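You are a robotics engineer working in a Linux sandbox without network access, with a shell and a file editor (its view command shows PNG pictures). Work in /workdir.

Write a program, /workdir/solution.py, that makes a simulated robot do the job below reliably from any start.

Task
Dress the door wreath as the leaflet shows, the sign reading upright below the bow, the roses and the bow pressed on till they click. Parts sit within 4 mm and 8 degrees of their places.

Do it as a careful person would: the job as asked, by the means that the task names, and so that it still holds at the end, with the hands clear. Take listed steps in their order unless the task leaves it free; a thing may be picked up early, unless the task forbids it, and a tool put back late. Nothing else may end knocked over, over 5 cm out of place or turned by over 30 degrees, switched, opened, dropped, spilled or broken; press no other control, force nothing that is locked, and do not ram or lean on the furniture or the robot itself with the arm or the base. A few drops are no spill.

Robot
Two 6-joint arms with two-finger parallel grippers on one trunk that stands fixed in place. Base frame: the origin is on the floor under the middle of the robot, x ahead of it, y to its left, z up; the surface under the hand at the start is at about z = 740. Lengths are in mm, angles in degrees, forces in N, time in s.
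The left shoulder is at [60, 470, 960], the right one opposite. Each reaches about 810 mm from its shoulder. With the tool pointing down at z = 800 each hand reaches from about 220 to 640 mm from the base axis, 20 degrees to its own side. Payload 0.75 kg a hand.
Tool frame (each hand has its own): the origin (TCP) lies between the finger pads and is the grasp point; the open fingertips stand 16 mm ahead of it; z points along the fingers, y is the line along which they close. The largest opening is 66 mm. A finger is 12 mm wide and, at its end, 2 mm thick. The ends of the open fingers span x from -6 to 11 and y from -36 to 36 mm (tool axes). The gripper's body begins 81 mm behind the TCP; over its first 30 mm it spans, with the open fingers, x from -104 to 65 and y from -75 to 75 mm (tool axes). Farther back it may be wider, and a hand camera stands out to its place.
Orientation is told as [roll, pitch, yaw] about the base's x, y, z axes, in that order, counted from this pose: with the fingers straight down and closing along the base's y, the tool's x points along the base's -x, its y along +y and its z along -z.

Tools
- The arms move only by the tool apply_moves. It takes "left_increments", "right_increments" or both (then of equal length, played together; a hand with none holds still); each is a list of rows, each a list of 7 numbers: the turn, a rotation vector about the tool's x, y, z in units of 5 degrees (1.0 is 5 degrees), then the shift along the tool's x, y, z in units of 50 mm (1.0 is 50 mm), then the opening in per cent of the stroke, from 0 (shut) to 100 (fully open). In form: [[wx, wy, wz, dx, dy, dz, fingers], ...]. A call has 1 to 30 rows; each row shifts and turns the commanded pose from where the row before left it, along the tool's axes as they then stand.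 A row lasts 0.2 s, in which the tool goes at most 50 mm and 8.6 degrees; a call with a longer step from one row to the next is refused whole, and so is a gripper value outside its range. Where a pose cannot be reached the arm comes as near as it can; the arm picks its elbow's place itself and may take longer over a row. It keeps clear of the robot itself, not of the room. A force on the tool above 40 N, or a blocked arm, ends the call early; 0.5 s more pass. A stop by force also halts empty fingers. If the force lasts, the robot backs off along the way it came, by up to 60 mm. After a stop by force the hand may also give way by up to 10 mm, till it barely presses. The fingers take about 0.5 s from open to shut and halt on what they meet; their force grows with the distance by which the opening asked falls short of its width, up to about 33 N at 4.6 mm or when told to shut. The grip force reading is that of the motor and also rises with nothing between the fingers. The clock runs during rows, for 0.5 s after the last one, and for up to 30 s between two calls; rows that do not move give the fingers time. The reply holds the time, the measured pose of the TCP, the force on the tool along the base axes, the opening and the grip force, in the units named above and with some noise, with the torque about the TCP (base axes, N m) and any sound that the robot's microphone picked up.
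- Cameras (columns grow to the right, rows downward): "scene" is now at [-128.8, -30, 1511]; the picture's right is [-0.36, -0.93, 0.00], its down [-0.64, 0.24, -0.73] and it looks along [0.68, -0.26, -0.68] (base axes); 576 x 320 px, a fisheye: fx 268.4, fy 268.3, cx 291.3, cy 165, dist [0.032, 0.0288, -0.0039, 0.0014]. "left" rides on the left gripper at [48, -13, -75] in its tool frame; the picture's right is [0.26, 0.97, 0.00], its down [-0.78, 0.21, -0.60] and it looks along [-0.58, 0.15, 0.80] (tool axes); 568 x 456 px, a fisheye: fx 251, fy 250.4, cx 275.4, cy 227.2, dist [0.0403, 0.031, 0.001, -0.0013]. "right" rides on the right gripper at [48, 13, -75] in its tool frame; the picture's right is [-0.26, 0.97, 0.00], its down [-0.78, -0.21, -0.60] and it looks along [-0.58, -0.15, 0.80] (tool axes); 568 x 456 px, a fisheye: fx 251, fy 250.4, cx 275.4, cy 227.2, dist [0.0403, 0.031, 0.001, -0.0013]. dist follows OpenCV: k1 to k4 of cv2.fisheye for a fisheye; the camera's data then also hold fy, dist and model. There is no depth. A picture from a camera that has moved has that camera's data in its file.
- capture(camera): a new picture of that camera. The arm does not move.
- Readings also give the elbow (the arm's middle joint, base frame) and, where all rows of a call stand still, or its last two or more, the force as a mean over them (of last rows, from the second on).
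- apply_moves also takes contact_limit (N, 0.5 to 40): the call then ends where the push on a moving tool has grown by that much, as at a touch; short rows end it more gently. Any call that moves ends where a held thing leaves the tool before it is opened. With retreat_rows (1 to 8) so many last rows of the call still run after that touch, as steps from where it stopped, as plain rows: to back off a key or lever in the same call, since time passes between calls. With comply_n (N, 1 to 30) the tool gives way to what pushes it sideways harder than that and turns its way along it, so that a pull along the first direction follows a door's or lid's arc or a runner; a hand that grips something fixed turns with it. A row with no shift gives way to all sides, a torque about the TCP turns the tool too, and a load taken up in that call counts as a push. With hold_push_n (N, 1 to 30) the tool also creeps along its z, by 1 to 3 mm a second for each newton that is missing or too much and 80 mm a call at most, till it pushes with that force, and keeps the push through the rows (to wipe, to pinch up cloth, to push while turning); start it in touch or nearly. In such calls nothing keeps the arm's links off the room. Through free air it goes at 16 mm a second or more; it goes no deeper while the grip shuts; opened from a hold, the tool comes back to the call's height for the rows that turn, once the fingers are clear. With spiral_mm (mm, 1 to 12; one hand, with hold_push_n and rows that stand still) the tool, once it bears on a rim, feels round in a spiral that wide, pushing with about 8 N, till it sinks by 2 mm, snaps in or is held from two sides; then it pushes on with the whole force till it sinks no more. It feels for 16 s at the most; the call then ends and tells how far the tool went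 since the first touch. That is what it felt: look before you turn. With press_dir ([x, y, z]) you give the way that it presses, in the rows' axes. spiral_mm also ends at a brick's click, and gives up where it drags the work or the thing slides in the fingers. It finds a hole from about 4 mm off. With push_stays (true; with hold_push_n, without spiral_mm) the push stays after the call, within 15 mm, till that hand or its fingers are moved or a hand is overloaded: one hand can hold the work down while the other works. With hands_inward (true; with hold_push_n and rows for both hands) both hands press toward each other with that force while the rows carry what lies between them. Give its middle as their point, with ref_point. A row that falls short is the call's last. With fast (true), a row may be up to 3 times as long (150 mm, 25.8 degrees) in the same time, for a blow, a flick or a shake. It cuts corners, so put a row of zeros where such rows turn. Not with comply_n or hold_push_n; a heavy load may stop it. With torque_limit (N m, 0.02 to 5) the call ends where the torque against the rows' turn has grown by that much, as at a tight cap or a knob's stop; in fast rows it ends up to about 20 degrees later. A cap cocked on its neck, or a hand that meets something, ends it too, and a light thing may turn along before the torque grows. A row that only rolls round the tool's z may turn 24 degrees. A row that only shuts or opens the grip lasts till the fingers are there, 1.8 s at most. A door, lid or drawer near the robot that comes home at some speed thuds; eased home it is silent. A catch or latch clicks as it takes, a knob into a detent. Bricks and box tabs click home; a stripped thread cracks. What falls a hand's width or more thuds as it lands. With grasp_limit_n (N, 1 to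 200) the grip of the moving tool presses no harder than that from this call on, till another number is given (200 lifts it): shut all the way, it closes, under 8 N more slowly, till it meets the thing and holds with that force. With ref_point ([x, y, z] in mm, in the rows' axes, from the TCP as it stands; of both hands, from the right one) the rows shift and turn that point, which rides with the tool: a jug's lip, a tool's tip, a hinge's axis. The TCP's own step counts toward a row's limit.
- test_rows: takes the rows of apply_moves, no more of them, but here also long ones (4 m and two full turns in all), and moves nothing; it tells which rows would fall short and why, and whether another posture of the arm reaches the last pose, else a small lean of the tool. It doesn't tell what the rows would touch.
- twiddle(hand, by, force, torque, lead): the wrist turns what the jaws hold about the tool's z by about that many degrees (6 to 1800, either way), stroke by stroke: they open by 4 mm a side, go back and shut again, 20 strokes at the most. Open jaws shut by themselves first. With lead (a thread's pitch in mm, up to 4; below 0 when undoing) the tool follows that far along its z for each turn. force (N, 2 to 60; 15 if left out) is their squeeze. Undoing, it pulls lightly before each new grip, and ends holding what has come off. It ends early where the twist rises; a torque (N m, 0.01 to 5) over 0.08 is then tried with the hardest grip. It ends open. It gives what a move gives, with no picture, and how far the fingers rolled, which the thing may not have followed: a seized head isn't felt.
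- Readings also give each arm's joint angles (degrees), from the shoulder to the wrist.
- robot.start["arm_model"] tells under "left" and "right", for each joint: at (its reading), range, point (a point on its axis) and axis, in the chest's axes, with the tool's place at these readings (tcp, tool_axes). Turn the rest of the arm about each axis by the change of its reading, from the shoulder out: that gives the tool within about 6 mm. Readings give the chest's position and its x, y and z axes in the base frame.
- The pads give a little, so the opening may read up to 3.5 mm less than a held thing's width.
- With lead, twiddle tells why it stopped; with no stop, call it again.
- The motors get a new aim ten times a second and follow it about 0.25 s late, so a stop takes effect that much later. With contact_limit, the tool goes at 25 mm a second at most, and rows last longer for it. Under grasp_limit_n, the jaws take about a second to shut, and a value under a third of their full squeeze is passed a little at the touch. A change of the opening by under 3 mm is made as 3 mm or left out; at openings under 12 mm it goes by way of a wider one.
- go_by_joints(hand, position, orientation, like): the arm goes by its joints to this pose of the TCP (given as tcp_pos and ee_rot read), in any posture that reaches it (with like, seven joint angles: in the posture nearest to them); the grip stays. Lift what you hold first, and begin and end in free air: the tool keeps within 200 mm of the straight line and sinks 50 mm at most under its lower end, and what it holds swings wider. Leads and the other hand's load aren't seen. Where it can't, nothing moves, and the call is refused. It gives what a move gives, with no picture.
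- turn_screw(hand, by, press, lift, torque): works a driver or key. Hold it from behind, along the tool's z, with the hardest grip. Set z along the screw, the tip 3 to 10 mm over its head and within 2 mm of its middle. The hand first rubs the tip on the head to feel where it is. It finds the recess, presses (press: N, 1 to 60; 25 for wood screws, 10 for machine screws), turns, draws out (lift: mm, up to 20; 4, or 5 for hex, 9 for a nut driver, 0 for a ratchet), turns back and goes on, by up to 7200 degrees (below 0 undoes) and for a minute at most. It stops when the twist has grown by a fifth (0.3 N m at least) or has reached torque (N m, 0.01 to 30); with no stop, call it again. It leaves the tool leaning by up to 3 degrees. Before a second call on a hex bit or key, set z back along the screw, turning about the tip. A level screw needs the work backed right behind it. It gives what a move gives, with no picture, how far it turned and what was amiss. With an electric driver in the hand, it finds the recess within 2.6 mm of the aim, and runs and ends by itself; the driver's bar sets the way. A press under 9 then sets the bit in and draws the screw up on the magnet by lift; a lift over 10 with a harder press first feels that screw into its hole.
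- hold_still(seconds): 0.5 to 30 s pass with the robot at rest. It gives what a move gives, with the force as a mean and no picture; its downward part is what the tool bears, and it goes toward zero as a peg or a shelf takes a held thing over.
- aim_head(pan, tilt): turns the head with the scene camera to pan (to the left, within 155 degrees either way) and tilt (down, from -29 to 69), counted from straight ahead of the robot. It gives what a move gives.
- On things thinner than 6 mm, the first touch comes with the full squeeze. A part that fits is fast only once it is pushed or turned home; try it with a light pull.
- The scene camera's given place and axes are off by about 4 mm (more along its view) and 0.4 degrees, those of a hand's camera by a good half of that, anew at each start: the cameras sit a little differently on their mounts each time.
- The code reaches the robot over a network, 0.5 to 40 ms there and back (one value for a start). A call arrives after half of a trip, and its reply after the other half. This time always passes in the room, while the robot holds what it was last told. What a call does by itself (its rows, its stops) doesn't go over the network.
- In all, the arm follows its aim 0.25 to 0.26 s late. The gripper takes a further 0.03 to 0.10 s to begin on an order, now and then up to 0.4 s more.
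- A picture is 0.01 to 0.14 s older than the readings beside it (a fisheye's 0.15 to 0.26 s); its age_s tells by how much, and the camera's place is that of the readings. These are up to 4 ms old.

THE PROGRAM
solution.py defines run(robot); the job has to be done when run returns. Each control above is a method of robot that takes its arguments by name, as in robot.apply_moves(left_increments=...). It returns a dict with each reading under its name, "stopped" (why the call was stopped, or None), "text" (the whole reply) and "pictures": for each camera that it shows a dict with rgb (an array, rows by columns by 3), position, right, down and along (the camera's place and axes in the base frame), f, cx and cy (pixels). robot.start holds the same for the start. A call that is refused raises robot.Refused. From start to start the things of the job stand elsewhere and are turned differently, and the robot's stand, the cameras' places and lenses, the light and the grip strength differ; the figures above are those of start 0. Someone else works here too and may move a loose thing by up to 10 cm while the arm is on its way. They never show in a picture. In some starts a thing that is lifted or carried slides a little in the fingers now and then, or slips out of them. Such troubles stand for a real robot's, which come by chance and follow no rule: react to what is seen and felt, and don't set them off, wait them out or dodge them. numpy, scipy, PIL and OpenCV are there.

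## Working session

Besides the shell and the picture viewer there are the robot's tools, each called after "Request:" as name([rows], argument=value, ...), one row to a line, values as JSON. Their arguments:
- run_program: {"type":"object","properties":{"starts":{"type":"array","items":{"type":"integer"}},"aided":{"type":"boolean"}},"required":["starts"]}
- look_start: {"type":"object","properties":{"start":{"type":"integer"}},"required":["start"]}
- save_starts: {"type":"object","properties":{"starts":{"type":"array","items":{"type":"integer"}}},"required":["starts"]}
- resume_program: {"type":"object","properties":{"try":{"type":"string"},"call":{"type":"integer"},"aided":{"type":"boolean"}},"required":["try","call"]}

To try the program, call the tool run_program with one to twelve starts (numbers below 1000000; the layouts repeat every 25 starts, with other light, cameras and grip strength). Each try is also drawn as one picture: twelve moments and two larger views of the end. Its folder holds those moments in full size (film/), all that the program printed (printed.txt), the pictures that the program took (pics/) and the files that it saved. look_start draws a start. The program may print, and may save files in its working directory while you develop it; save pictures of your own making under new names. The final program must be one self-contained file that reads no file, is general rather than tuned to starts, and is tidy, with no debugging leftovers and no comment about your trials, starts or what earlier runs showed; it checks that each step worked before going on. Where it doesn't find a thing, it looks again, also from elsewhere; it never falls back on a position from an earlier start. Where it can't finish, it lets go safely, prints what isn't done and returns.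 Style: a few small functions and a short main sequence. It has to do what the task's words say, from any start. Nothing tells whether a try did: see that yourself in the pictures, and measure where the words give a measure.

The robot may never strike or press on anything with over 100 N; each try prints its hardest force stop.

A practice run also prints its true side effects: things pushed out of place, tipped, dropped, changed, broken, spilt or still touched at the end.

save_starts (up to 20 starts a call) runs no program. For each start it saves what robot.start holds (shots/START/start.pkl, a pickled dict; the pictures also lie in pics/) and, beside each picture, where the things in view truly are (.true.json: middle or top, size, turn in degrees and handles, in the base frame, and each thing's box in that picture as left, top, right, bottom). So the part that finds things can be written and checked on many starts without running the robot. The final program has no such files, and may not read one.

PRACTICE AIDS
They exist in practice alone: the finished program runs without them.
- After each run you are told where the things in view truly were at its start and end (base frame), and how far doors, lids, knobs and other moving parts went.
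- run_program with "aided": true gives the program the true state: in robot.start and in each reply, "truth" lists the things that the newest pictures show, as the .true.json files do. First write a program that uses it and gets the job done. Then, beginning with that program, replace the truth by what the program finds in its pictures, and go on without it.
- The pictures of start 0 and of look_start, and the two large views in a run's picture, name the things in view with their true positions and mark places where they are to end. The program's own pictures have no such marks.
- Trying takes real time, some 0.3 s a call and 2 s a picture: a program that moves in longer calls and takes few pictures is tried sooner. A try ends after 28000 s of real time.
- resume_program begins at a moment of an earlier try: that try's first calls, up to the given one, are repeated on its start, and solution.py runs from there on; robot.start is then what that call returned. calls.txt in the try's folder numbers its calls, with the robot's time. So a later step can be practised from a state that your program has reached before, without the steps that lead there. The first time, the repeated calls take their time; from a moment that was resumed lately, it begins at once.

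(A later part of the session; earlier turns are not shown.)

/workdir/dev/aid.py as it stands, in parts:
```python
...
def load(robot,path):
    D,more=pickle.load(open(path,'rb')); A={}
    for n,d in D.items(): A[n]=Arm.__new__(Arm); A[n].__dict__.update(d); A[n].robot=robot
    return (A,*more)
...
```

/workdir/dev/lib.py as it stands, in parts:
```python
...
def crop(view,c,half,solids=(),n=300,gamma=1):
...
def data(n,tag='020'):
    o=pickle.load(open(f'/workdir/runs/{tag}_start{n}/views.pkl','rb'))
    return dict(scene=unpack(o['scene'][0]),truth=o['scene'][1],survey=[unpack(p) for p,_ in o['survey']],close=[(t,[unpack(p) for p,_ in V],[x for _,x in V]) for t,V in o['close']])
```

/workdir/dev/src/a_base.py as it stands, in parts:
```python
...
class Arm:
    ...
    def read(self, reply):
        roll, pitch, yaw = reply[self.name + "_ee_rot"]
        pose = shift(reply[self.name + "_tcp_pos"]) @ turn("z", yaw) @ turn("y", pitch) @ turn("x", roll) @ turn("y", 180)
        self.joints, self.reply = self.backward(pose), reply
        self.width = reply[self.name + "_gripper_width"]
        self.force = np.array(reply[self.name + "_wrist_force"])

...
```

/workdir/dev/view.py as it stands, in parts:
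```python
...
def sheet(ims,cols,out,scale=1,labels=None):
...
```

View /workdir/tmp/a.png

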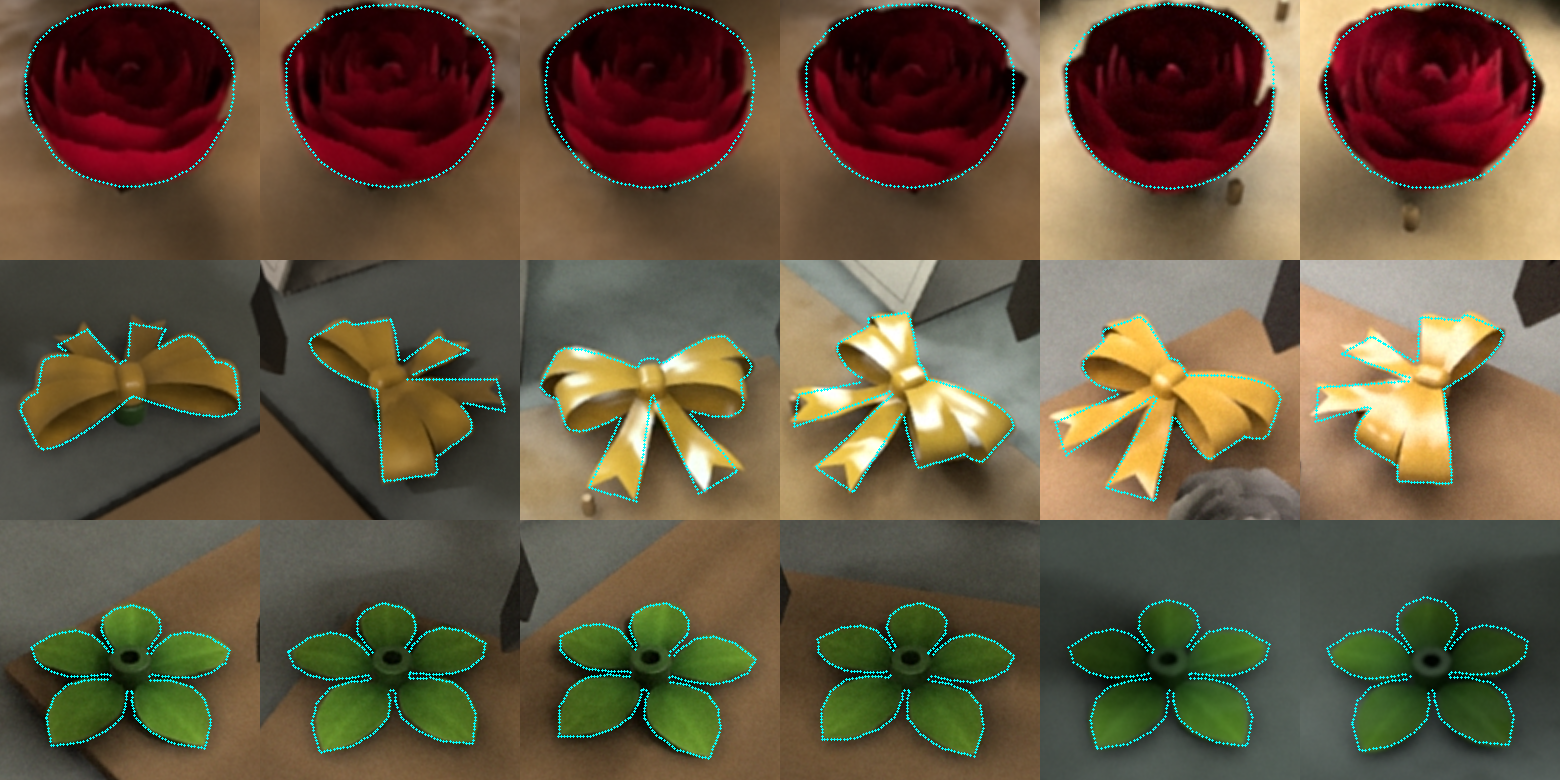

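```bash
cd /workdir; cat dev/leaf.py dev/view.py dev/truths.py dev/e9.py dev/e8.py dev/e7.py; ls runs; ls start0/pics; python3 -c "
import json;print(json.dumps(json.load(open('start0/pics/000_scene.json'))))"; ls shots/0 shots/0/pics; head -c 2500 shots/0/pics/*scene*.true.json
```

```text
import sys; sys.path.insert(0,'/workdir/dev')
from geo import *; from view import *
C=caps('005')
c=np.array([769,43,873.]); yaw=np.radians(-98)
u=np.array([np.cos(yaw),np.sin(yaw),0]); n=np.array([-np.sin(yaw),np.cos(yaw),0])
t=np.radians(20); v=n*np.sin(t)+np.array([0,0,np.cos(t)])
res=0.25
a=np.arange(-230,230,res); b=np.arange(170,-170,-res)
X=c+a[None,:,None]*u+b[:,None,None]*v
def rect(i):
    p=C[i][1]; uv=proj(p,X).astype(np.float32)
    im=cv2.remap(p['rgb'],uv[...,0],uv[...,1],cv2.INTER_LANCZOS4).astype(float)
    return np.clip(im*1.9,0,255).astype(np.uint8)
cv2.imwrite('tmp/a.png',rect(4)[...,::-1])
cv2.imwrite('tmp/b.png',np.vstack([rect(2)[100:650],rect(5)[500:1300]])[...,::-1])
import pickle, cv2, numpy as np, sys, glob
def caps(run):
    d=glob.glob(f'/workdir/runs/{run}*')[0]
    L=pickle.load(open(d+'/log.pkl','rb'))
    return [(e[1],e[4]['pictures'][e[1]],e[3]) for e in L if e[0]=='cap']
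def sheet(ims,cols,out,scale=1,labels=None):
    ims=[cv2.resize(np.ascontiguousarray(i),None,fx=scale,fy=scale,interpolation=cv2.INTER_CUBIC) for i in ims]
    h=max(i.shape[0] for i in ims); w=max(i.shape[1] for i in ims)
    rows=(len(ims)+cols-1)//cols
    S=np.zeros((rows*h,cols*w,3),np.uint8)
    for k,i in enumerate(ims):
        if i.ndim==2: i=np.dstack([i]*3)
        S[k//cols*h:k//cols*h+i.shape[0],k%cols*w:k%cols*w+i.shape[1]]=i
        if labels: cv2.putText(S,str(labels[k]),(k%cols*w+3,k//cols*h+16),0,0.55,(255,255,0),2)
    cv2.imwrite(out,S[...,::-1])
if __name__=='__main__':
    C=caps(sys.argv[1]); cols=int(sys.argv[2]); sc=float(sys.argv[3]); idx=[int(a) for a in sys.argv[4:]] or range(len(C))
    sheet([C[i][1]['rgb'][::-1,::-1] if C[i][0]!='scene' else C[i][1]['rgb'] for i in idx],cols,'/workdir/tmp/a.png',sc,list(idx))
import json, pickle, glob, sys
def truth(n):
    th={}
    for c in ['scene','left','right']:
        for t in json.load(open(f'shots/{n}/pics/000_{c}.true.json'))['things']:
            th[(t['name'],tuple(t['centre']))]=t
    return list(th.values())
if __name__=='__main__':
  for n in range(25):
    s=pickle.load(open(f'shots/{n}/start.pkl','rb'))
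    print('== start',n,s['left_tcp_pos'],s['right_tcp_pos'],s['head pan, tilt'], s['chest position'])
    d={}
    for t in truth(n):
        d.setdefault(t['name'],[]).append('(%d,%d,%d|%d%s)'%(*t['centre'],t['yaw'],' T%d'%t['tilt'] if t['tilt'] else ''))
    print('   ', '; '.join(k+' '+' '.join(v) for k,v in sorted(d.items())))
def main(robot):
    A,ring=load(robot,'/workdir/runs/014_start0/ck_cal.pkl'); a=A['right']; C=np.array([10.5,0,16]); k=np.array([665,-381,763])
    tr=lambda n,k: show(pickt(a.reply,n,k))
    # bow with yaw mismatch
    a.fingers(66)
    for mis in(20,-30,40,-55):
        t=now(robot,'bow',k); up=t['yaw']+90; k=np.array([*t['centre'][:2],BOARD])+12*heading(up)
        if t['tilt']>5: say('tipped',show(t)); break
        P=holding(C,k+UP*18.5,up+90+mis,25)
        a.fingers(66); down(a,P,C,20); a.settle(P,C); say(mis,*state(a,C),tr('bow',k))
        a.fingers(0,grasp_limit_n=8); a.look(); say(mis,*state(a,C),tr('bow',k))
        a.fingers(66); a.line(shift(UP*30)@P); say('   ',tr('bow',k))
    # ring drag by near peg
    peg=apply(ring,PEGS[4]); P=holding(C,peg+UP*2,bearing(peg-a.shoulder),20)
    a.fingers(30); down(a,P,C,25); a.fingers(0,grasp_limit_n=30); a.look(); say('peg',*state(a,C),tr('vine',k))
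    for d in([-30,0,0],[-60,0,0],[-60,30,0],[-60,90,0],[-60,-20,0],[-60,-60,0],[-30,0,0]):
        a.line(shift(d)@P,10,free=False); say(d,*state(a,C),tr('vine',k))
    a.fingers(30); a.line(shift([-30,0,40])@P); say(tr('vine',k)); a.fingers(66); a.home()
    t=now(robot,'vine',k); ring=ring_pose([*t['centre'][:2],t['yaw']+90])
    # sign
    a=A['left']; t=now(robot,'sign',k); p=np.array([*t['centre'][:2],756.]); P=holding(C,p,-90,20)
    down(a,P,C,15); say('sign',*state(a,C),show(t)); a.look(); a.fingers(0,grasp_limit_n=20); a.look(); say(*state(a,C),tr('sign',p))
    a.line(shift(UP*40)@P); a.look(); say(*state(a,C),tr('sign',p))
    Q=ring@holding(C,[0,0,-3],-90,20)
    a.travel(shift(UP*40)@Q); a.line(shift(UP*24)@Q,6); a.settle(shift(UP*24)@Q,C); a.look(); say('over',ring[:3,3],*state(a,C),tr('sign',p))
    for d in(17,10,4,0,-3):
        a.line(shift(UP*d)@Q,4,free=False); say(d,*state(a,C),tr('sign',p))
    a.fingers(56); a.line(shift(UP*40)@Q); a.look(); say(tr('sign',p),tr('vine',p)); a.home()
    # loop
    a=A['right']; t=now(robot,'loop',k); p=np.array([*t['centre'][:2],BOARD])-31.5*heading(t['yaw']+90); P=holding(C,p+UP*3,25,30)
    a.fingers(30); down(a,P,C,15); say('loop',*state(a,C),show(t)); a.fingers(0,grasp_limit_n=20); a.look(); say(*state(a,C),tr('loop',p))
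    a.line(shift(UP*40)@P); a.look(); say(*state(a,C),tr('loop',p))
    peg=apply(ring,PEGS[0]); Q=holding(C,peg+UP*3,25+t['yaw']+90,30)
    a.travel(shift(UP*40)@Q); a.line(shift(UP*24)@Q,6); a.settle(shift(UP*24)@Q,C); a.look(); say('over',peg,*state(a,C),tr('loop',p))
    for d in(17,10,4,0,-3):
        a.line(shift(UP*d)@Q,4,free=False); say(d,*state(a,C),tr('loop',p))
    a.fingers(26); a.line(shift(UP*40)@Q); a.look(); say(tr('loop',p),tr('vine',p)); a.home()
def go(a,path,wig,adapt=.7):
    path, commands = [a.joints, *path], []
    for here, there in zip(path, path[1:]):
        a.way = np.where(abs(there - here) > 0.04, np.sign(there - here), a.way)
        commands += [q + a.droop + SLACK * a.way for q in ([there] if commands else [here, there])]
    if wig: commands=commands[:-1]+[commands[-1]+np.eye(6)[5]*wig,commands[-1]]
    a.send(commands,8)
    a.droop -= np.clip(a.joints - path[-1], -1, 1) * adapt
def three(a,where,pt):
    q=a.joints.copy()
    for _ in range(2):
        p=apply(a.tool(q),pt); J=np.array([(apply(a.tool(q+np.eye(6)[i]*.01),pt)-p)*100 for i in range(3)]).T
        q[:3]+=np.linalg.solve(J.T@J+.3*np.eye(3),J.T@(where-p))
    return q
def main(robot):
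    A,ring=load(robot,'/workdir/runs/014_start0/ck_cal.pkl'); a=A['right']; D={}; pt=np.array([8,0,12.]); rng=np.random.default_rng(1)
    for k in range(12):
        while True:
            r=rng.uniform(380,710); b=rng.uniform(0,45); w=a.shoulder*[1,1,0]+r*heading(b)+UP*850
            P=holding(pt,w,b+rng.uniform(-45,45),rng.uniform(10,38))
            if a.reaches(P) and a.reaches(shift(UP*-10)@P) and a.reaches(shift(UP*30)@P): break
        for var,(j3,wig,ad) in enumerate([(0,0,.7),(0,3,.4),(1,0,.4),(1,3,.4),(1,1.5,.4),(1,3,.15)]):
            a.droop=DROOP.copy(); a.travel(shift(UP*30)@P); go(a,[a.solve(shift(UP*3)@P)],wig,ad); E=[apply(a.tool(),pt)-w-UP*3]
            for dz in(0,0,0,-8):
                go(a,[three(a,w+UP*dz,pt) if j3 else a.solve(shift(UP*dz)@P)],wig,ad); E.append(apply(a.tool(),pt)-w-UP*dz)
            D.setdefault(var,[]).append(E)
    for var,E in D.items(): E=np.array(E); say(var,'lat rms',np.sqrt((E[...,:2]**2).sum(2).mean(0)),'max',norm(E[...,:2]).max(0),'z rms',np.sqrt((E[...,2]**2).mean(0)),'z mean',E[...,2].mean(0))
    KEEP['D']=D
def main(robot):
    A,ring=load(robot,'/workdir/runs/014_start0/ck_cal.pkl'); a=A['right']; D={}
    a.travel(leaning([665,-390,840],0,25))
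    for j,st in((4,.1),(2,.1),(0,.05),(3,.15),(1,.2)):
        u=a.backward(a.sent); R=[]
        for s in [0]*3+[1]*14+[0]*2+[-1]*14+[0]*2:
            u=u+np.eye(6)[j]*st*s
            a.send([u+np.eye(6)[5]*3,u] if s else [],rest=0 if s else 1); R.append((u,a.joints,a.reply['right_joint angles']))
        D[j]=R
    KEEP['D']=D
002_start1
004_start0
005_start16
006_start0
006_start7
006_start9
007_start21
007_start22
008_start7
009_start7
010_start7
011_start7
012_start7
013_start7
014_start0
015_start0
016_start0
017_start0
018_start0
019_start0
020_start1
020_start13
020_start16
020_start2
020_start22
020_start24
000_left.json
000_left.png
000_right.json
000_right.png
000_scene.json
000_scene.png
{"position": [-128.8, -30.0, 1511.0], "right": [-0.3591, -0.9333, 0.0], "down": [-0.6367, 0.245, -0.7311], "along": [0.6824, -0.2625, -0.6822], "f": 268.4, "cx": 291.3, "cy": 165.0, "fy": 268.3, "dist": [0.032, 0.0288, -0.0039, 0.0014], "model": "fisheye", "age_s": 0.234}
shots/0:
pics
start.pkl

shots/0/pics:
000_left.json
000_left.png
000_left.true.json
000_right.json
000_right.png
000_right.true.json
000_scene.json
000_scene.png
000_scene.true.json
{"time_s": 0.0, "things": [{"name": "vine ring", "centre": [490.0, -70.0, 772.0], "size": [244.0, 244.0, 47.0], "yaw": -90.0, "tilt": 0, "foot_top_z": [749.0, 796.0], "box": [204, 179, 276, 237]}, {"name": "leaf rosette", "centre": [638.0, 267.0, 754.0], "size": [80.0, 84.0, 11.0], "yaw": 117.0, "tilt": 0, "foot_top_z": [749.0, 760.0], "box": [142, 193, 163, 209]}, {"name": "leaf rosette", "centre": [617.0, 141.0, 754.0], "size": [80.0, 84.0, 11.0], "yaw": -65.0, "tilt": 0, "foot_top_z": [749.0, 760.0], "box": [169, 197, 181, 208]}, {"name": "leaf rosette", "centre": [496.0, 292.0, 754.0], "size": [80.0, 84.0, 11.0], "yaw": 13.0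, "tilt": 0, "foot_top_z": [749.0, 760.0], "box": [134, 224, 156, 246]}, {"name": "leaf rosette", "centre": [504.0, 144.0, 754.0], "size": [80.0, 84.0, 11.0], "yaw": -15.0, "tilt": 0, "foot_top_z": [749.0, 760.0], "box": [172, 212, 195, 231]}, {"name": "welcome sign", "centre": [380.0, 195.0, 761.0], "size": [224.0, 40.0, 5.0], "yaw": -90.0, "tilt": 0, "foot_top_z": [759.0, 764.0], "box": [138, 233, 206, 272]}, {"name": "hanging loop", "centre": [612.0, -270.0, 754.0], "size": [50.0, 80.0, 11.0], "yaw": -90.0, "tilt": 1, "foot_top_z": [748.0, 760.0], "box": [274, 166, 286, 180]}, {"name": "red rose head", "centre": [365.0, -260.0, 771.0], "size": [54.0, 54.0, 43.0], "yaw": -90.0, "tilt": 0, "foot_top_z": [749.0, 792.0], "box": [295, 208, 311, 223]}, {"name": "red rose head", "centre": [412.0, -381.0, 771.0], "size": [54.0, 54.0, 43.0], "yaw": 167.0, "tilt": 0, "foot_top_z": [749.0, 792.0], "box": [322, 188, 336, 203]}, {"name": "red rose head", "centre": [587.0, -456.0, 771.0], "size": [54.0, 54.0, 43.0], "yaw": -92.0, "tilt": 0, "foot_top_z": [749.0, 792.0], "box": [319, 154, 332, 167]}, {"name": "red rose head", "centre": [511.0, -537.0, 762.0], "size": [54.0, 54.0, 43.0], "yaw": -33.0, "tilt": 0, "foot_top_z": [740.0, 783.0], "box": [345, 163, 359, 176]}, {"name": "white rose head", "centre": [526.0, -352.0, 769.0], "size": [47.0, 47.0, 41.0], "yaw": -52.0, "tilt": 0, "foot_top_z": [749.0, 790.0], "box": [304, 171, 315, 183]}, {"name": "white rose head", "centre": [437.0, -257.0, 769.0], "size": [47.0, 47.0, 41.0], "yaw": -11.0, "tilt": 0, "foot_top_z": [749.0, 790.0], "box": [288, 194, 301, 208]}, {"name": "white rose head", "centre": [399.0, -524.0, 760.0], "size": [47.0, 47.0, 41.0], "yaw": 123.0, "tilt": 0, "foot_top_z": [740.0, 781.0], "box": [357, 183, 369, 195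]}, {"name": "gold bow", "centre": [665.0, -381.0, 763.0], "size
```

View /workdir/start0/pics/000_scene.png

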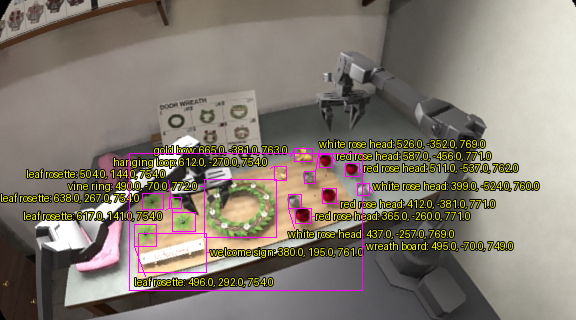

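```bash
cd /workdir; python3 dev/leaf.py; ls -la tmp/a.png; python3 dev/truths.py | cut -c1-620
```

```text
-rw-r--r-- 1 agent agent 1355301 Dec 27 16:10 tmp/a.png
== start 0 [351.7, 20.4, 964.8] [423.5, -395.1, 1073.4] [-21.0, 43.0] [0.1, 0.2, 959.9]
    gold bow (665,-381,763|179); hanging loop (612,-270,754|-90 T1); leaf rosette (638,267,754|117) (617,141,754|-65) (496,292,754|13) (504,144,754|-15); red rose head (365,-260,771|-90) (412,-381,771|167) (587,-456,771|-92) (511,-537,762|-33); vine ring (490,-70,772|-90); welcome sign (380,195,761|-90); white rose head (526,-352,769|-52) (437,-257,769|-11) (399,-524,760|123); wreath board (495,-70,749|-90)
== start 1 [329.6, 126.1, 1003.4] [378.1, -228.2, 990.5] [12.6, 44.9] [0.0, -0.0, 960.1]
    gold bow (674,-387,758|64 T33); hanging loop (652,-173,754|-90 T1); leaf rosette (688,370,754|-157) (656,238,754|-65) (542,359,754|-40) (543,241,754|-15); red rose head (373,-3,771|155) (490,-248,771|-90) (438,-428,762|168) (567,-266,771|92); vine ring (562,23,772|4); welcome sign (419,292,761|-90); white rose head (370,-236,769|0) (553,-152,769|-96) (487,-333,769|-90); wreath board (534,27,749|-90)
== start 2 [286.4, 34.7, 1052.1] [396.6, -298.9, 1051.5] [-28.0, 59.4] [0.1, -0.2, 960.1]
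    gold bow (724,-299,754|73); hanging loop (612,-270,754|-90 T1); leaf rosette (632,299,754|100) (617,141,754|-65) (502,277,754|-80) (504,144,754|-15); red rose head (365,-260,771|-90) (450,-345,771|-90) (322,-420,771|-157) (566,-490,759|4 T56); vine ring (490,-70,772|-90); welcome sign (380,195,761|-90); white rose head (534,-396,769|34) (463,-243,769|-37) (393,-518,760|-7); wreath board (495,-70,749|-90)
== start 3 [330.0, 126.1, 999.5] [324.5, -138.4, 1055.6] [-13.2, 27.4] [-0.0, -0.1, 960.0]
    gold bow (649,-258,763|45); hanging loop (612,-120,754|-90 T1); leaf rosette (668,433,754|80) (640,305,754|-126) (487,436,754|-106) (504,294,754|-15); red rose head (365,-110,771|-90) (473,-193,771|-21) (343,-231,771|87) (593,-405,762|6); vine ring (490,80,772|-90); welcome sign (380,345,761|-90); white rose head (440,-417,760|34) (513,-99,769|55) (447,-280,769|-90); wreath board (495,80,749|-90)
== start 4 [286.6, 30.4, 1046.6] [408.4, -383.0, 1000.5] [-1.8, 67.4] [-0.2, -0.1, 959.8]
    gold bow (704,-458,763|64); hanging loop (652,-266,754|-91 T1); leaf rosette (677,284,754|16) (675,131,754|-63) (550,268,754|-41) (549,149,754|-16); red rose head (419,-252,771|-145) (503,-523,762|-49) (372,-431,771|92) (563,-363,771|-5); vine ring (533,-64,772|-91); welcome sign (426,202,761|-91); white rose head (384,-365,769|-3) (563,-274,769|49) (452,-423,769|-166); wreath board (538,-65,749|-91)
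== start 5 [341.7, 85.4, 993.9] [318.6, -151.9, 1033.5] [-3.9, 61.2] [0.2, -0.1, 960.1]
    gold bow (621,-275,763|-36); hanging loop (609,-132,754|-71 T1); leaf rosette (656,193,754|3) (617,-11,754|-100) (503,362,754|-40) (504,244,754|-15); red rose head (365,-160,771|-90) (460,-235,771|105) (324,-351,771|156) (583,-390,759|66 T54); vine ring (413,27,772|-95); welcome sign (380,295,761|-90); white rose head (365,-245,769|-90) (496,-156,769|101) (416,-418,760|135); wreath board (495,30,749|-90)
== start 6 [325.6, 136.6, 1054.8] [322.7, -142.8, 1010.2] [20.5, 58.8] [0.1, 0.2, 960.0]
    gold bow (667,-282,754|-167); hanging loop (562,-120,754|-90 T1); leaf rosette (565,411,754|-90) (591,298,754|119) (453,412,754|-40) (454,294,754|-15); red rose head (619,-24,771|59) (400,-195,771|-90) (301,-263,771|124) (541,-340,759|-6 T54); vine ring (440,80,772|-90); welcome sign (330,345,761|-90); white rose head (286,-398,760|97) (463,-117,769|155) (395,-366,760|-16); wreath board (445,80,749|-90)
== start 7 [280.2, 70.8, 1051.1] [321.3, -146.0, 1040.1] [-1.1, 59.1] [0.2, -0.1, 959.9]
    gold bow (654,-273,763|-58); hanging loop (612,-170,754|-90 T1); leaf rosette (640,388,754|120) (638,245,754|99) (503,362,754|-40) (504,244,754|-15); red rose head (343,-170,771|90) (402,-406,762|89) (331,-318,771|75) (455,-228,771|-13); vine ring (490,30,772|-90); welcome sign (380,295,761|-90); white rose head (548,-330,769|-108) (503,-138,769|54) (447,-330,769|-90); wreath board (495,30,749|-90)
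== start 8 [325.5, 136.8, 1032.4] [349.2, -228.5, 1069.0] [-8.3, 52.0] [-0.2, -0.1, 960.0]
    gold bow (656,-304,763|74); hanging loop (611,-139,754|125 T1); leaf rosette (651,393,754|-180) (646,262,754|-2) (477,391,754|81) (535,283,754|-178); red rose head (341,-150,771|173) (432,-421,762|161) (338,-474,762|-106) (552,-273,771|-88); vine ring (490,38,772|-87); welcome sign (368,298,761|-87); white rose head (342,-256,769|67) (502,-168,769|-21) (412,-242,769|92); wreath board (495,38,749|-87)
== start 9 [282.0, 57.4, 1044.9] [354.6, -285.5, 1044.1] [6.3, 37.1] [0.1, -0.0, 960.0]
    gold bow (708,-326,754|-148); hanging loop (612,-220,754|-90 T1); leaf rosette (730,349,745|101) (617,191,754|-65) (485,319,754|-79) (504,194,754|-15); red rose head (365,-210,771|-90) (408,-306,771|-15) (365,-380,771|-90) (531,-295,771|-55); vine ring (490,-20,772|-90); welcome sign (380,245,761|-90); white rose head (537,-392,769|-41) (436,-224,769|175) (438,-470,760|87); wreath board (495,-20,749|-90)
== start 10 [276.5, 83.8, 1077.3] [417.4, -267.1, 1039.7] [-5.7, 64.9] [-0.1, 0.2, 960.1]
    gold bow (662,-395,763|-99); hanging loop (612,-220,754|-90 T1); leaf rosette (667,330,754|-45) (617,191,754|-65) (525,341,754|14) (504,194,754|-15); red rose head (325,-141,771|-179) (372,-472,762|-29) (365,-380,771|-90) (539,-331,771|-7); vine ring (490,-20,772|-90); welcome sign (380,245,761|-90); white rose head (343,-241,769|-148) (514,-204,769|-173) (472,-472,760|89); wreath board (495,-20,749|-90)
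== start 11 [281.5, 62.4, 1058.6] [464.5, -330.5, 995.9] [-25.2, 68.8] [-0.1, -0.1, 960.0]
    gold bow (764,-366,754|23); hanging loop (612,-220,754|-90 T1); leaf rosette (630,233,754|-149) (644,74,754|40) (481,344,754|70) (504,194,754|-15); red rose head (386,-208,771|-177) (410,-471,762|15) (295,-411,759|160 T52) (573,-490,762|-12); vine ring (448,-31,772|-89); welcome sign (380,245,761|-90); white rose head (456,-284,769|-130) (473,-209,769|93) (471,-372,769|-90); wreath board (495,-20,749|-90)
== start 12 [345.5, 69.9, 1033.2] [303.7, -180.9, 1086.1] [-24.0, 36.6] [0.0, 0.0, 959.8]
    gold bow (747,-318,754|-95); hanging loop (605,-220,754|114 T1); leaf rosette (685,338,754|112) (633,196,754|-66) (532,352,754|177) (480,222,754|-102); red rose head (332,-138,771|-165) (458,-287,771|-91) (590,-323,771|59) (539,-508,762|-137); vine ring (503,-13,772|-91); welcome sign (397,254,761|-91); white rose head (309,118,760|-7) (505,-178,769|84) (386,-464,760|-153); wreath board (508,-13,749|-91)
== start 13 [345.5, 68.6, 1016.4] [405.0, -306.9, 1019.0] [-21.1, 54.7] [-0.0, 0.0, 960.1]
    gold bow (633,-332,763|-167); hanging loop (612,-220,754|-90 T1); leaf rosette (668,348,754|98) (642,173,754|-139) (490,345,754|176) (504,194,754|-15); red rose head (365,-210,771|-90) (424,-294,771|-120) (354,-440,759|-173 T53) (559,-517,762|-171); vine ring (490,-20,772|-90); welcome sign (380,245,761|-90); white rose head (516,-291,769|-86) (450,-210,769|-90) (447,-380,769|-90); wreath board (495,-20,749|-90)
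== start 14 [342.0, 83.7, 966.3] [450.2, -276.6, 989.4] [-12.9, 40.8] [0.0, -0.0, 960.0]
    gold bow (666,-346,763|-180); hanging loop (612,-170,754|-90 T1); leaf rosette (667,363,754|-141) (644,236,754|135) (503,362,754|-40) (504,244,754|-15); red rose head (325,25,771|0) (450,-311,771|-54) (325,-331,771|99) (580,-445,762|-128); vine ring (490,30,772|-90); welcome sign (380,295,761|-90); white rose head (365,-219,769|114) (527,-153,769|-1) (420,-422,760|9); wreath board (495,30,749|-90)
== start 15 [330.3, 126.2, 1015.4] [367.2, -197.9, 996.1] [12.5, 68.3] [0.1, -0.1, 960.0]
    gold bow (748,-226,754|-145); hanging loop (600,-115,754|-118 T1); leaf rosette (664,445,754|-23) (617,291,754|-65) (522,437,754|82) (504,294,754|-15); red rose head (346,-96,771|113) (456,-187,771|121) (585,-381,762|-70) (351,-178,771|-11); vine ring (490,80,772|-90); welcome sign (380,345,761|-90); white rose head (297,-256,758|-135 T61) (450,-110,769|-90) (399,-374,760|-3); wreath board (495,80,749|-90)
== start 16 [259.9, 127.1, 1075.4] [266.8, -109.6, 1064.7] [-15.5, 41.7] [-0.2, 0.2, 959.9]
    gold bow (592,-201,763|-100); hanging loop (554,-62,754|48 T1); leaf rosette (730,396,745|110) (596,350,754|-61) (451,477,754|63) (454,344,754|-15); red rose head (322,-39,771|107) (400,-145,771|-90) (301,-329,762|106) (479,-342,762|-3); vine ring (440,130,772|-90); welcome sign (330,395,761|-90); white rose head (315,-145,769|-90) (456,-38,769|105) (388,-221,769|-85); wreath board (445,130,749|-90)
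== start 17 [321.2, 146.3, 1019.1] [340.2, -91.4, 1024.3] [-11.0, 64.8] [-0.0, 0.2, 960.0]
    gold bow (697,-237,754|-67); hanging loop (612,-64,754|-163 T1); leaf rosette (695,443,745|-138) (567,291,754|-65) (477,455,754|3) (416,296,754|-88); red rose head (342,-136,771|84) (388,-278,771|3) (285,-220,771|23) (492,-348,762|147); vine ring (440,80,772|-90); welcome sign (330,345,761|-90); white rose head (555,-235,769|56) (435,-97,769|-25) (400,-369,760|-85); wreath board (445,80,749|-90)
== start 18 [344.7, 71.7, 966.1] [346.1, -234.1, 1073.2] [-5.6, 60.3] [-0.1, 0.0, 959.9]
    gold bow (647,-458,763|-36); hanging loop (612,-270,754|-90 T1); leaf rosette (731,309,745|63) (617,142,754|-65) (503,263,754|-40) (504,144,754|-15); red rose head (321,-199,771|-9) (443,-373,771|23) (333,-490,759|113 T52) (528,-542,762|159); vine ring (490,-70,772|-90); welcome sign (380,195,761|-90); white rose head (365,-345,769|-90) (507,-247,769|-105) (418,-452,769|-30); wreath board (495,-70,749|-90)
== start 19 [406.5, 245.0, 995.8] [276.3, -82.7, 1080.8] [-0.5, 45.7] [0.0, -0.0, 959.8]
    gold bow (683,-232,754|-70); hanging loop (620,68,754|-89 T2); leaf rosette (610,492,754|164) (589,322,754|-94) (495,494,754|-73) (454,344,754|-15); red rose head (315,-60,771|-90) (381,-139,771|-155) (289,-338,762|-152) (513,-232,771|125); vine ring (422,130,772|-178); welcome sign (330,395,761|-90); white rose head (483,-139,769|105) (457,-42,769|61) (409,-300,760|-76); wreath board (445,130,749|-90)
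== start 20 [345.4, 70.4, 986.9] [388.5, -247.1, 987.8] [-2.2, 65.3] [-0.1, -0.1, 959.8]
    gold bow (759,-387,754|123); hanging loop (662,-220,754|-90 T1); leaf rosette (665,311,754|-90) (646,174,754|93) (539,358,754|-96) (517,189,754|-71); red rose head (435,-219,771|1) (549,-361,771|97) (420,-482,762|-102) (625,-343,771|-163); vine ring (540,-20,772|-90); welcome sign (430,245,761|-90); white rose head (415,-295,769|-90) (512,-226,769|-176) (511,-472,760|-20); wreath board (545,-20,749|-90)
== start 21 [371.1, 190.9, 1005.5] [378.1, -175.7, 989.4] [-0.7, 68.8] [0.0, 0.0, 960.0]
    gold bow (633,-316,763|-54); hanging loop (626,100,754|-36 T1); leaf rosette (633,397,754|-112) (636,224,754|160) (501,398,754|-154) (504,244,754|-15); red rose head (382,-167,771|0) (450,-245,771|-90) (322,-422,762|-6) (547,-198,771|108); vine ring (422,10,772|179); welcome sign (380,295,761|-90); white rose head (331,-255,769|62) (450,-160,769|-90) (493,-425,760|127); wreath board (495,30,749|-90)
== start 22 [329.8, 125.5, 1014.7] [317.9, -153.7, 1018.4] [10.9, 68.8] [-0.0, -0.1, 960.0]
    gold bow (684,-319,764|-102 T48); hanging loop (597,-184,754|37 T1); leaf rosette (724,384,745|-134) (646,230,754|14) (481,395,754|-168) (528,245,754|-3); red rose head (365,-160,771|-90) (445,-272,771|129) (313,-411,762|18) (570,-389,760|-57 T59); vine ring (490,30,772|-90); welcome sign (380,295,761|-90); white rose head (296,-231,758|83 T61) (502,-150,769|-150) (449,-418,760|-78); wreath board (495,30,749|-90)
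== start 23 [387.2, 294.2, 1049.7] [346.9, -60.3, 966.7] [18.0, 33.6] [0.1, 0.1, 959.9]
    gold bow (601,-172,763|-90); hanging loop (329,32,753|-87); leaf rosette (642,485,754|-112) (608,339,754|-65) (493,486,754|-116) (495,342,754|-15); red rose head (358,-63,771|-90) (491,-170,771|101) (360,-157,771|115) (590,-303,762|167); vine ring (516,114,772|-2); welcome sign (371,392,761|-90); white rose head (504,-257,769|64) (574,-74,769|56) (382,-318,760|160); wreath board (487,128,749|-90)
== start 24 [333.2, 115.8, 990.0] [317.9, -153.0, 1055.7] [-5.3, 32.6] [-0.1, -0.1, 960.2]
    gold bow (641,-376,764|173 T48); hanging loop (612,-170,754|-90 T1); leaf rosette (676,329,754|127 T16) (613,212,754|-96) (503,362,754|-40) (504,244,754|-15); red rose head (365,-160,771|-90) (417,-263,771|-90) (315,-434,762|-137) (443,-423,762|-76); vine ring (490,30,772|-90); welcome sign (380,295,761|-90); white rose head (320,-91,769|168) (511,-170,769|151) (490,-325,769|161); wreath board (495,30,749|-90)
```

View /workdir/tmp/a.png

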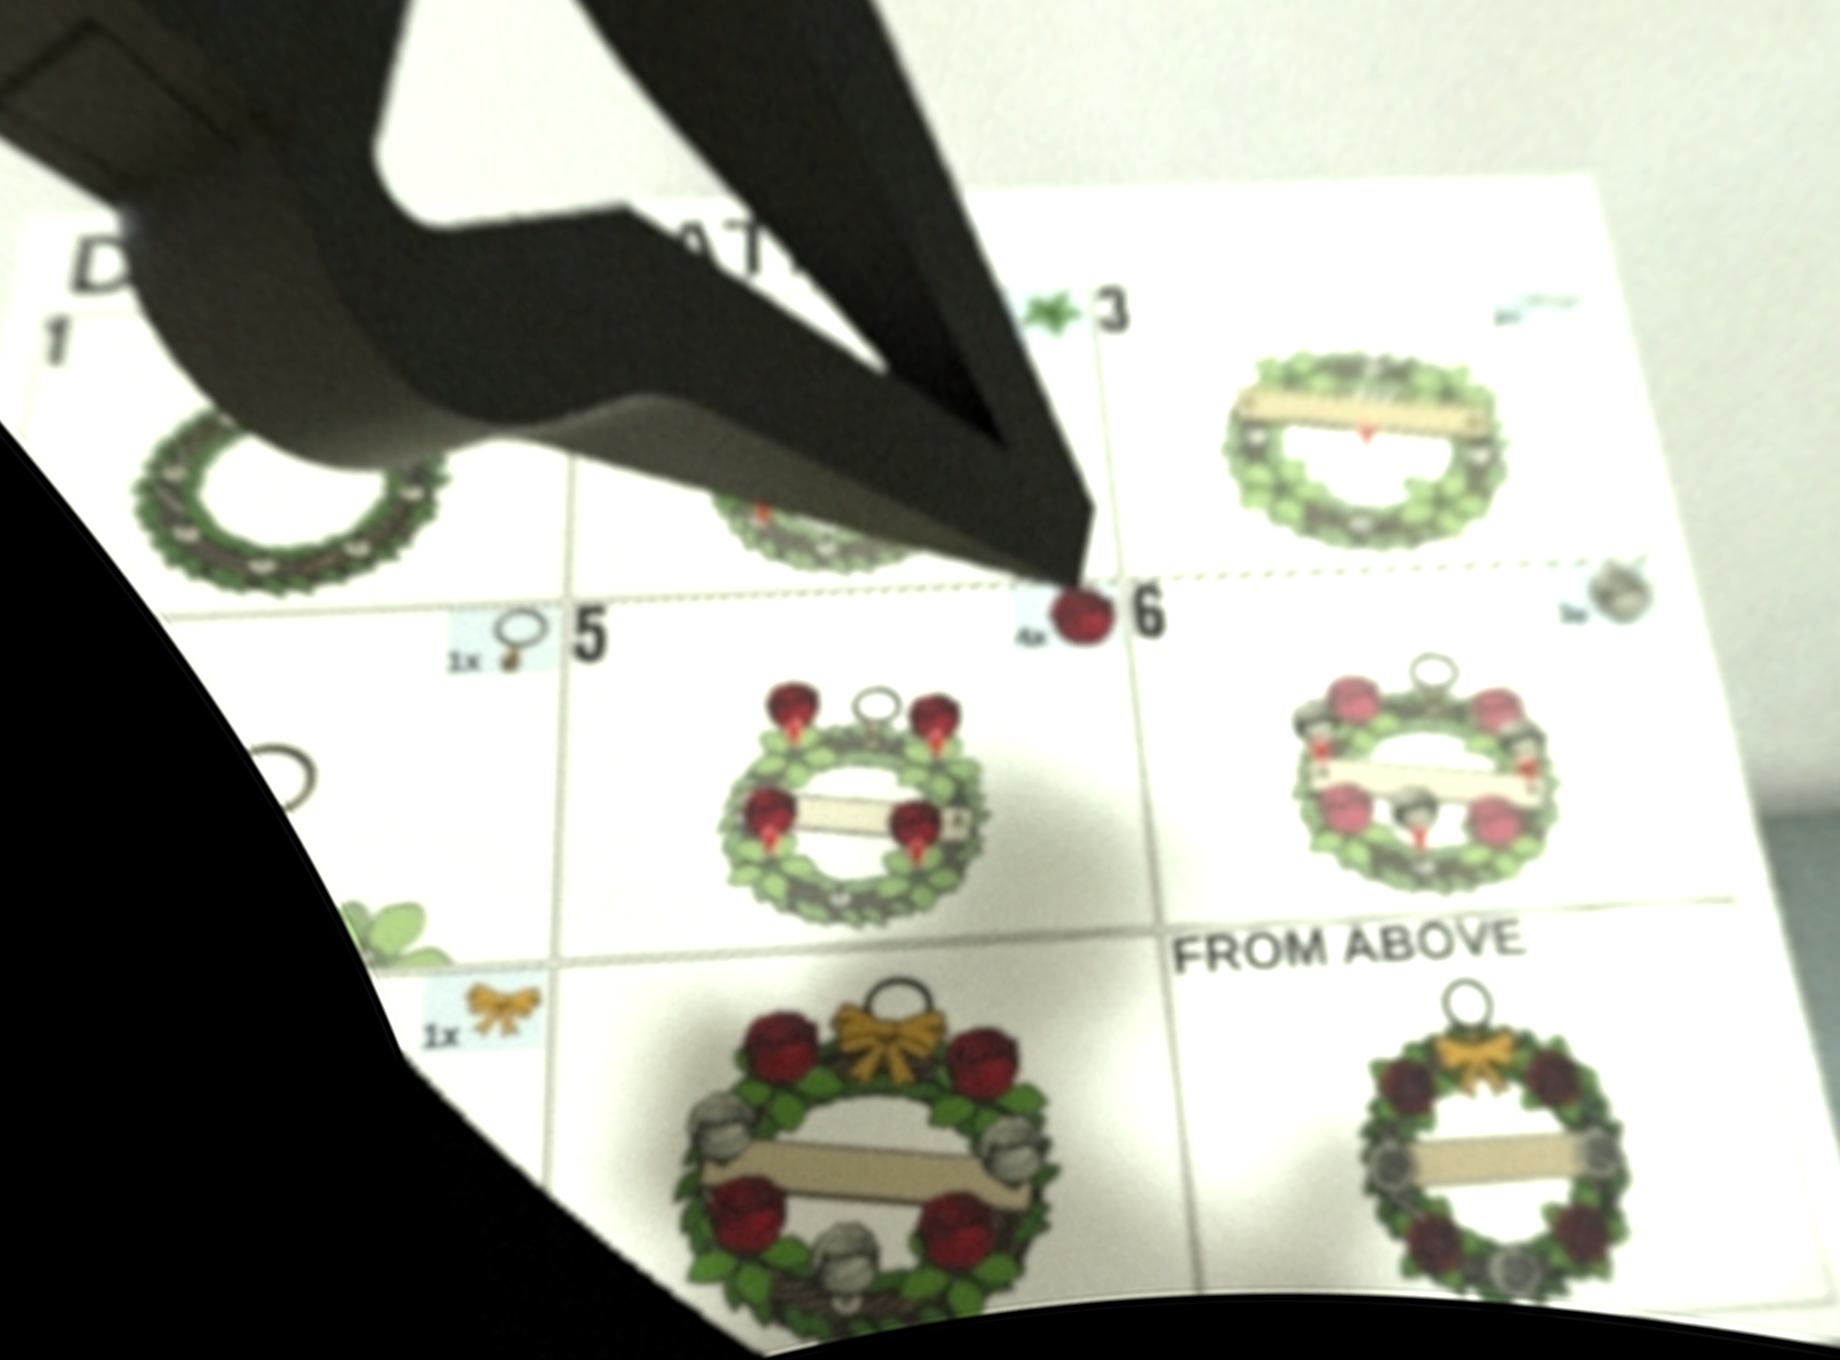

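View /workdir/tmp/b.png

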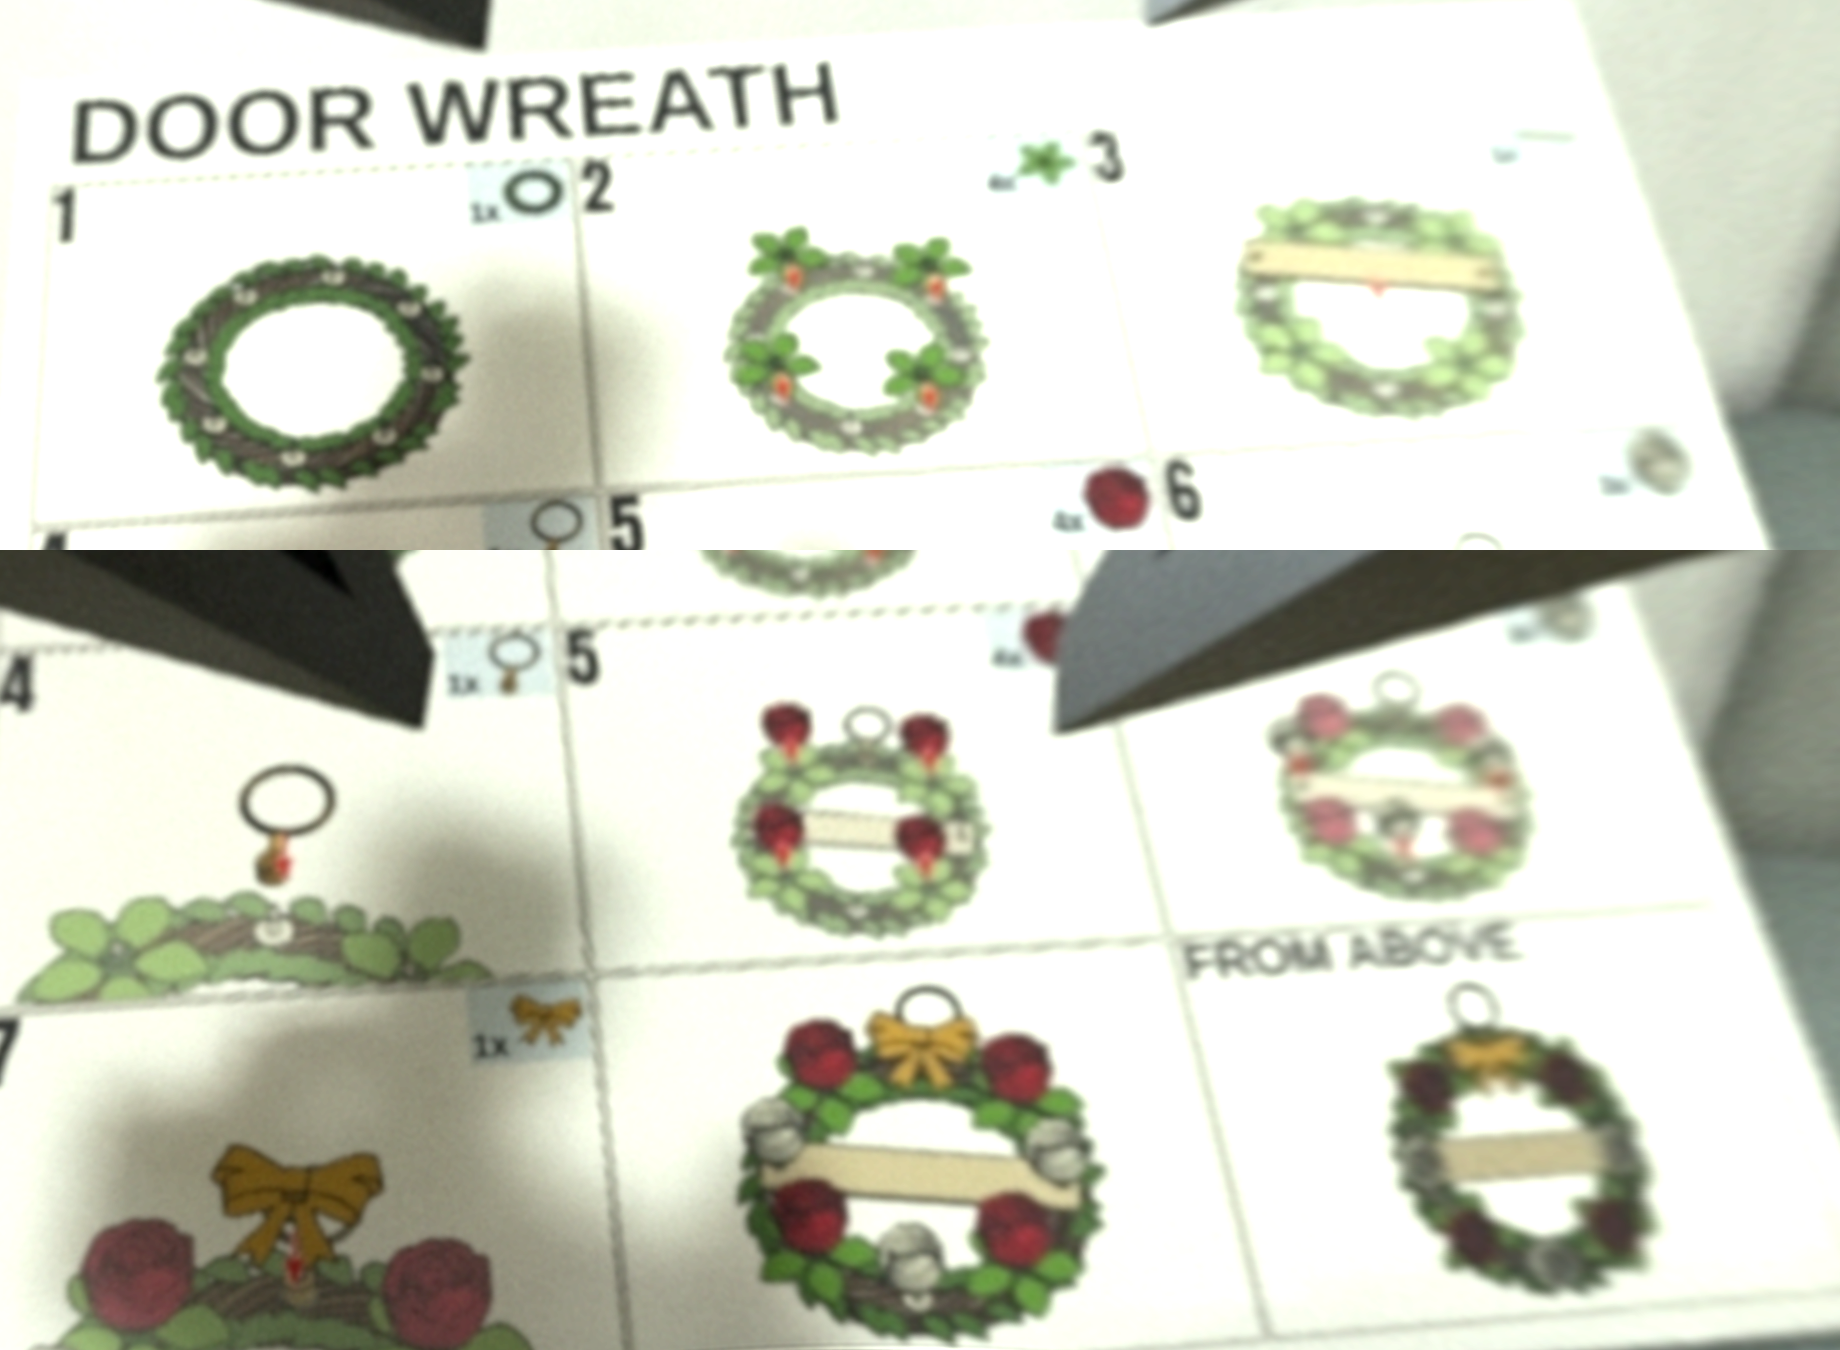

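```bash
cd /workdir; cat > tmp/t.py <<'E'
exec(open('/workdir/dev/lib.py').read())
ims=[];lab=[]
for n in(1,2,13,16,22,24):
    D=data(n)
    for t,V,T in D['close']:
        if len(V) and ('white' in t['name'] or 'loop' in t['name'] or t['tilt']>5):
            ims.append(crop(V[len(ims)%len(V)],np.array(t['centre'],float),55,n=220)); lab.append(f"{n} T{t['tilt']} {len(V)}")
sheet(ims,7,'tmp/a.png',1,lab)
E
python3 tmp/t.py
```

```text
(no output)
```

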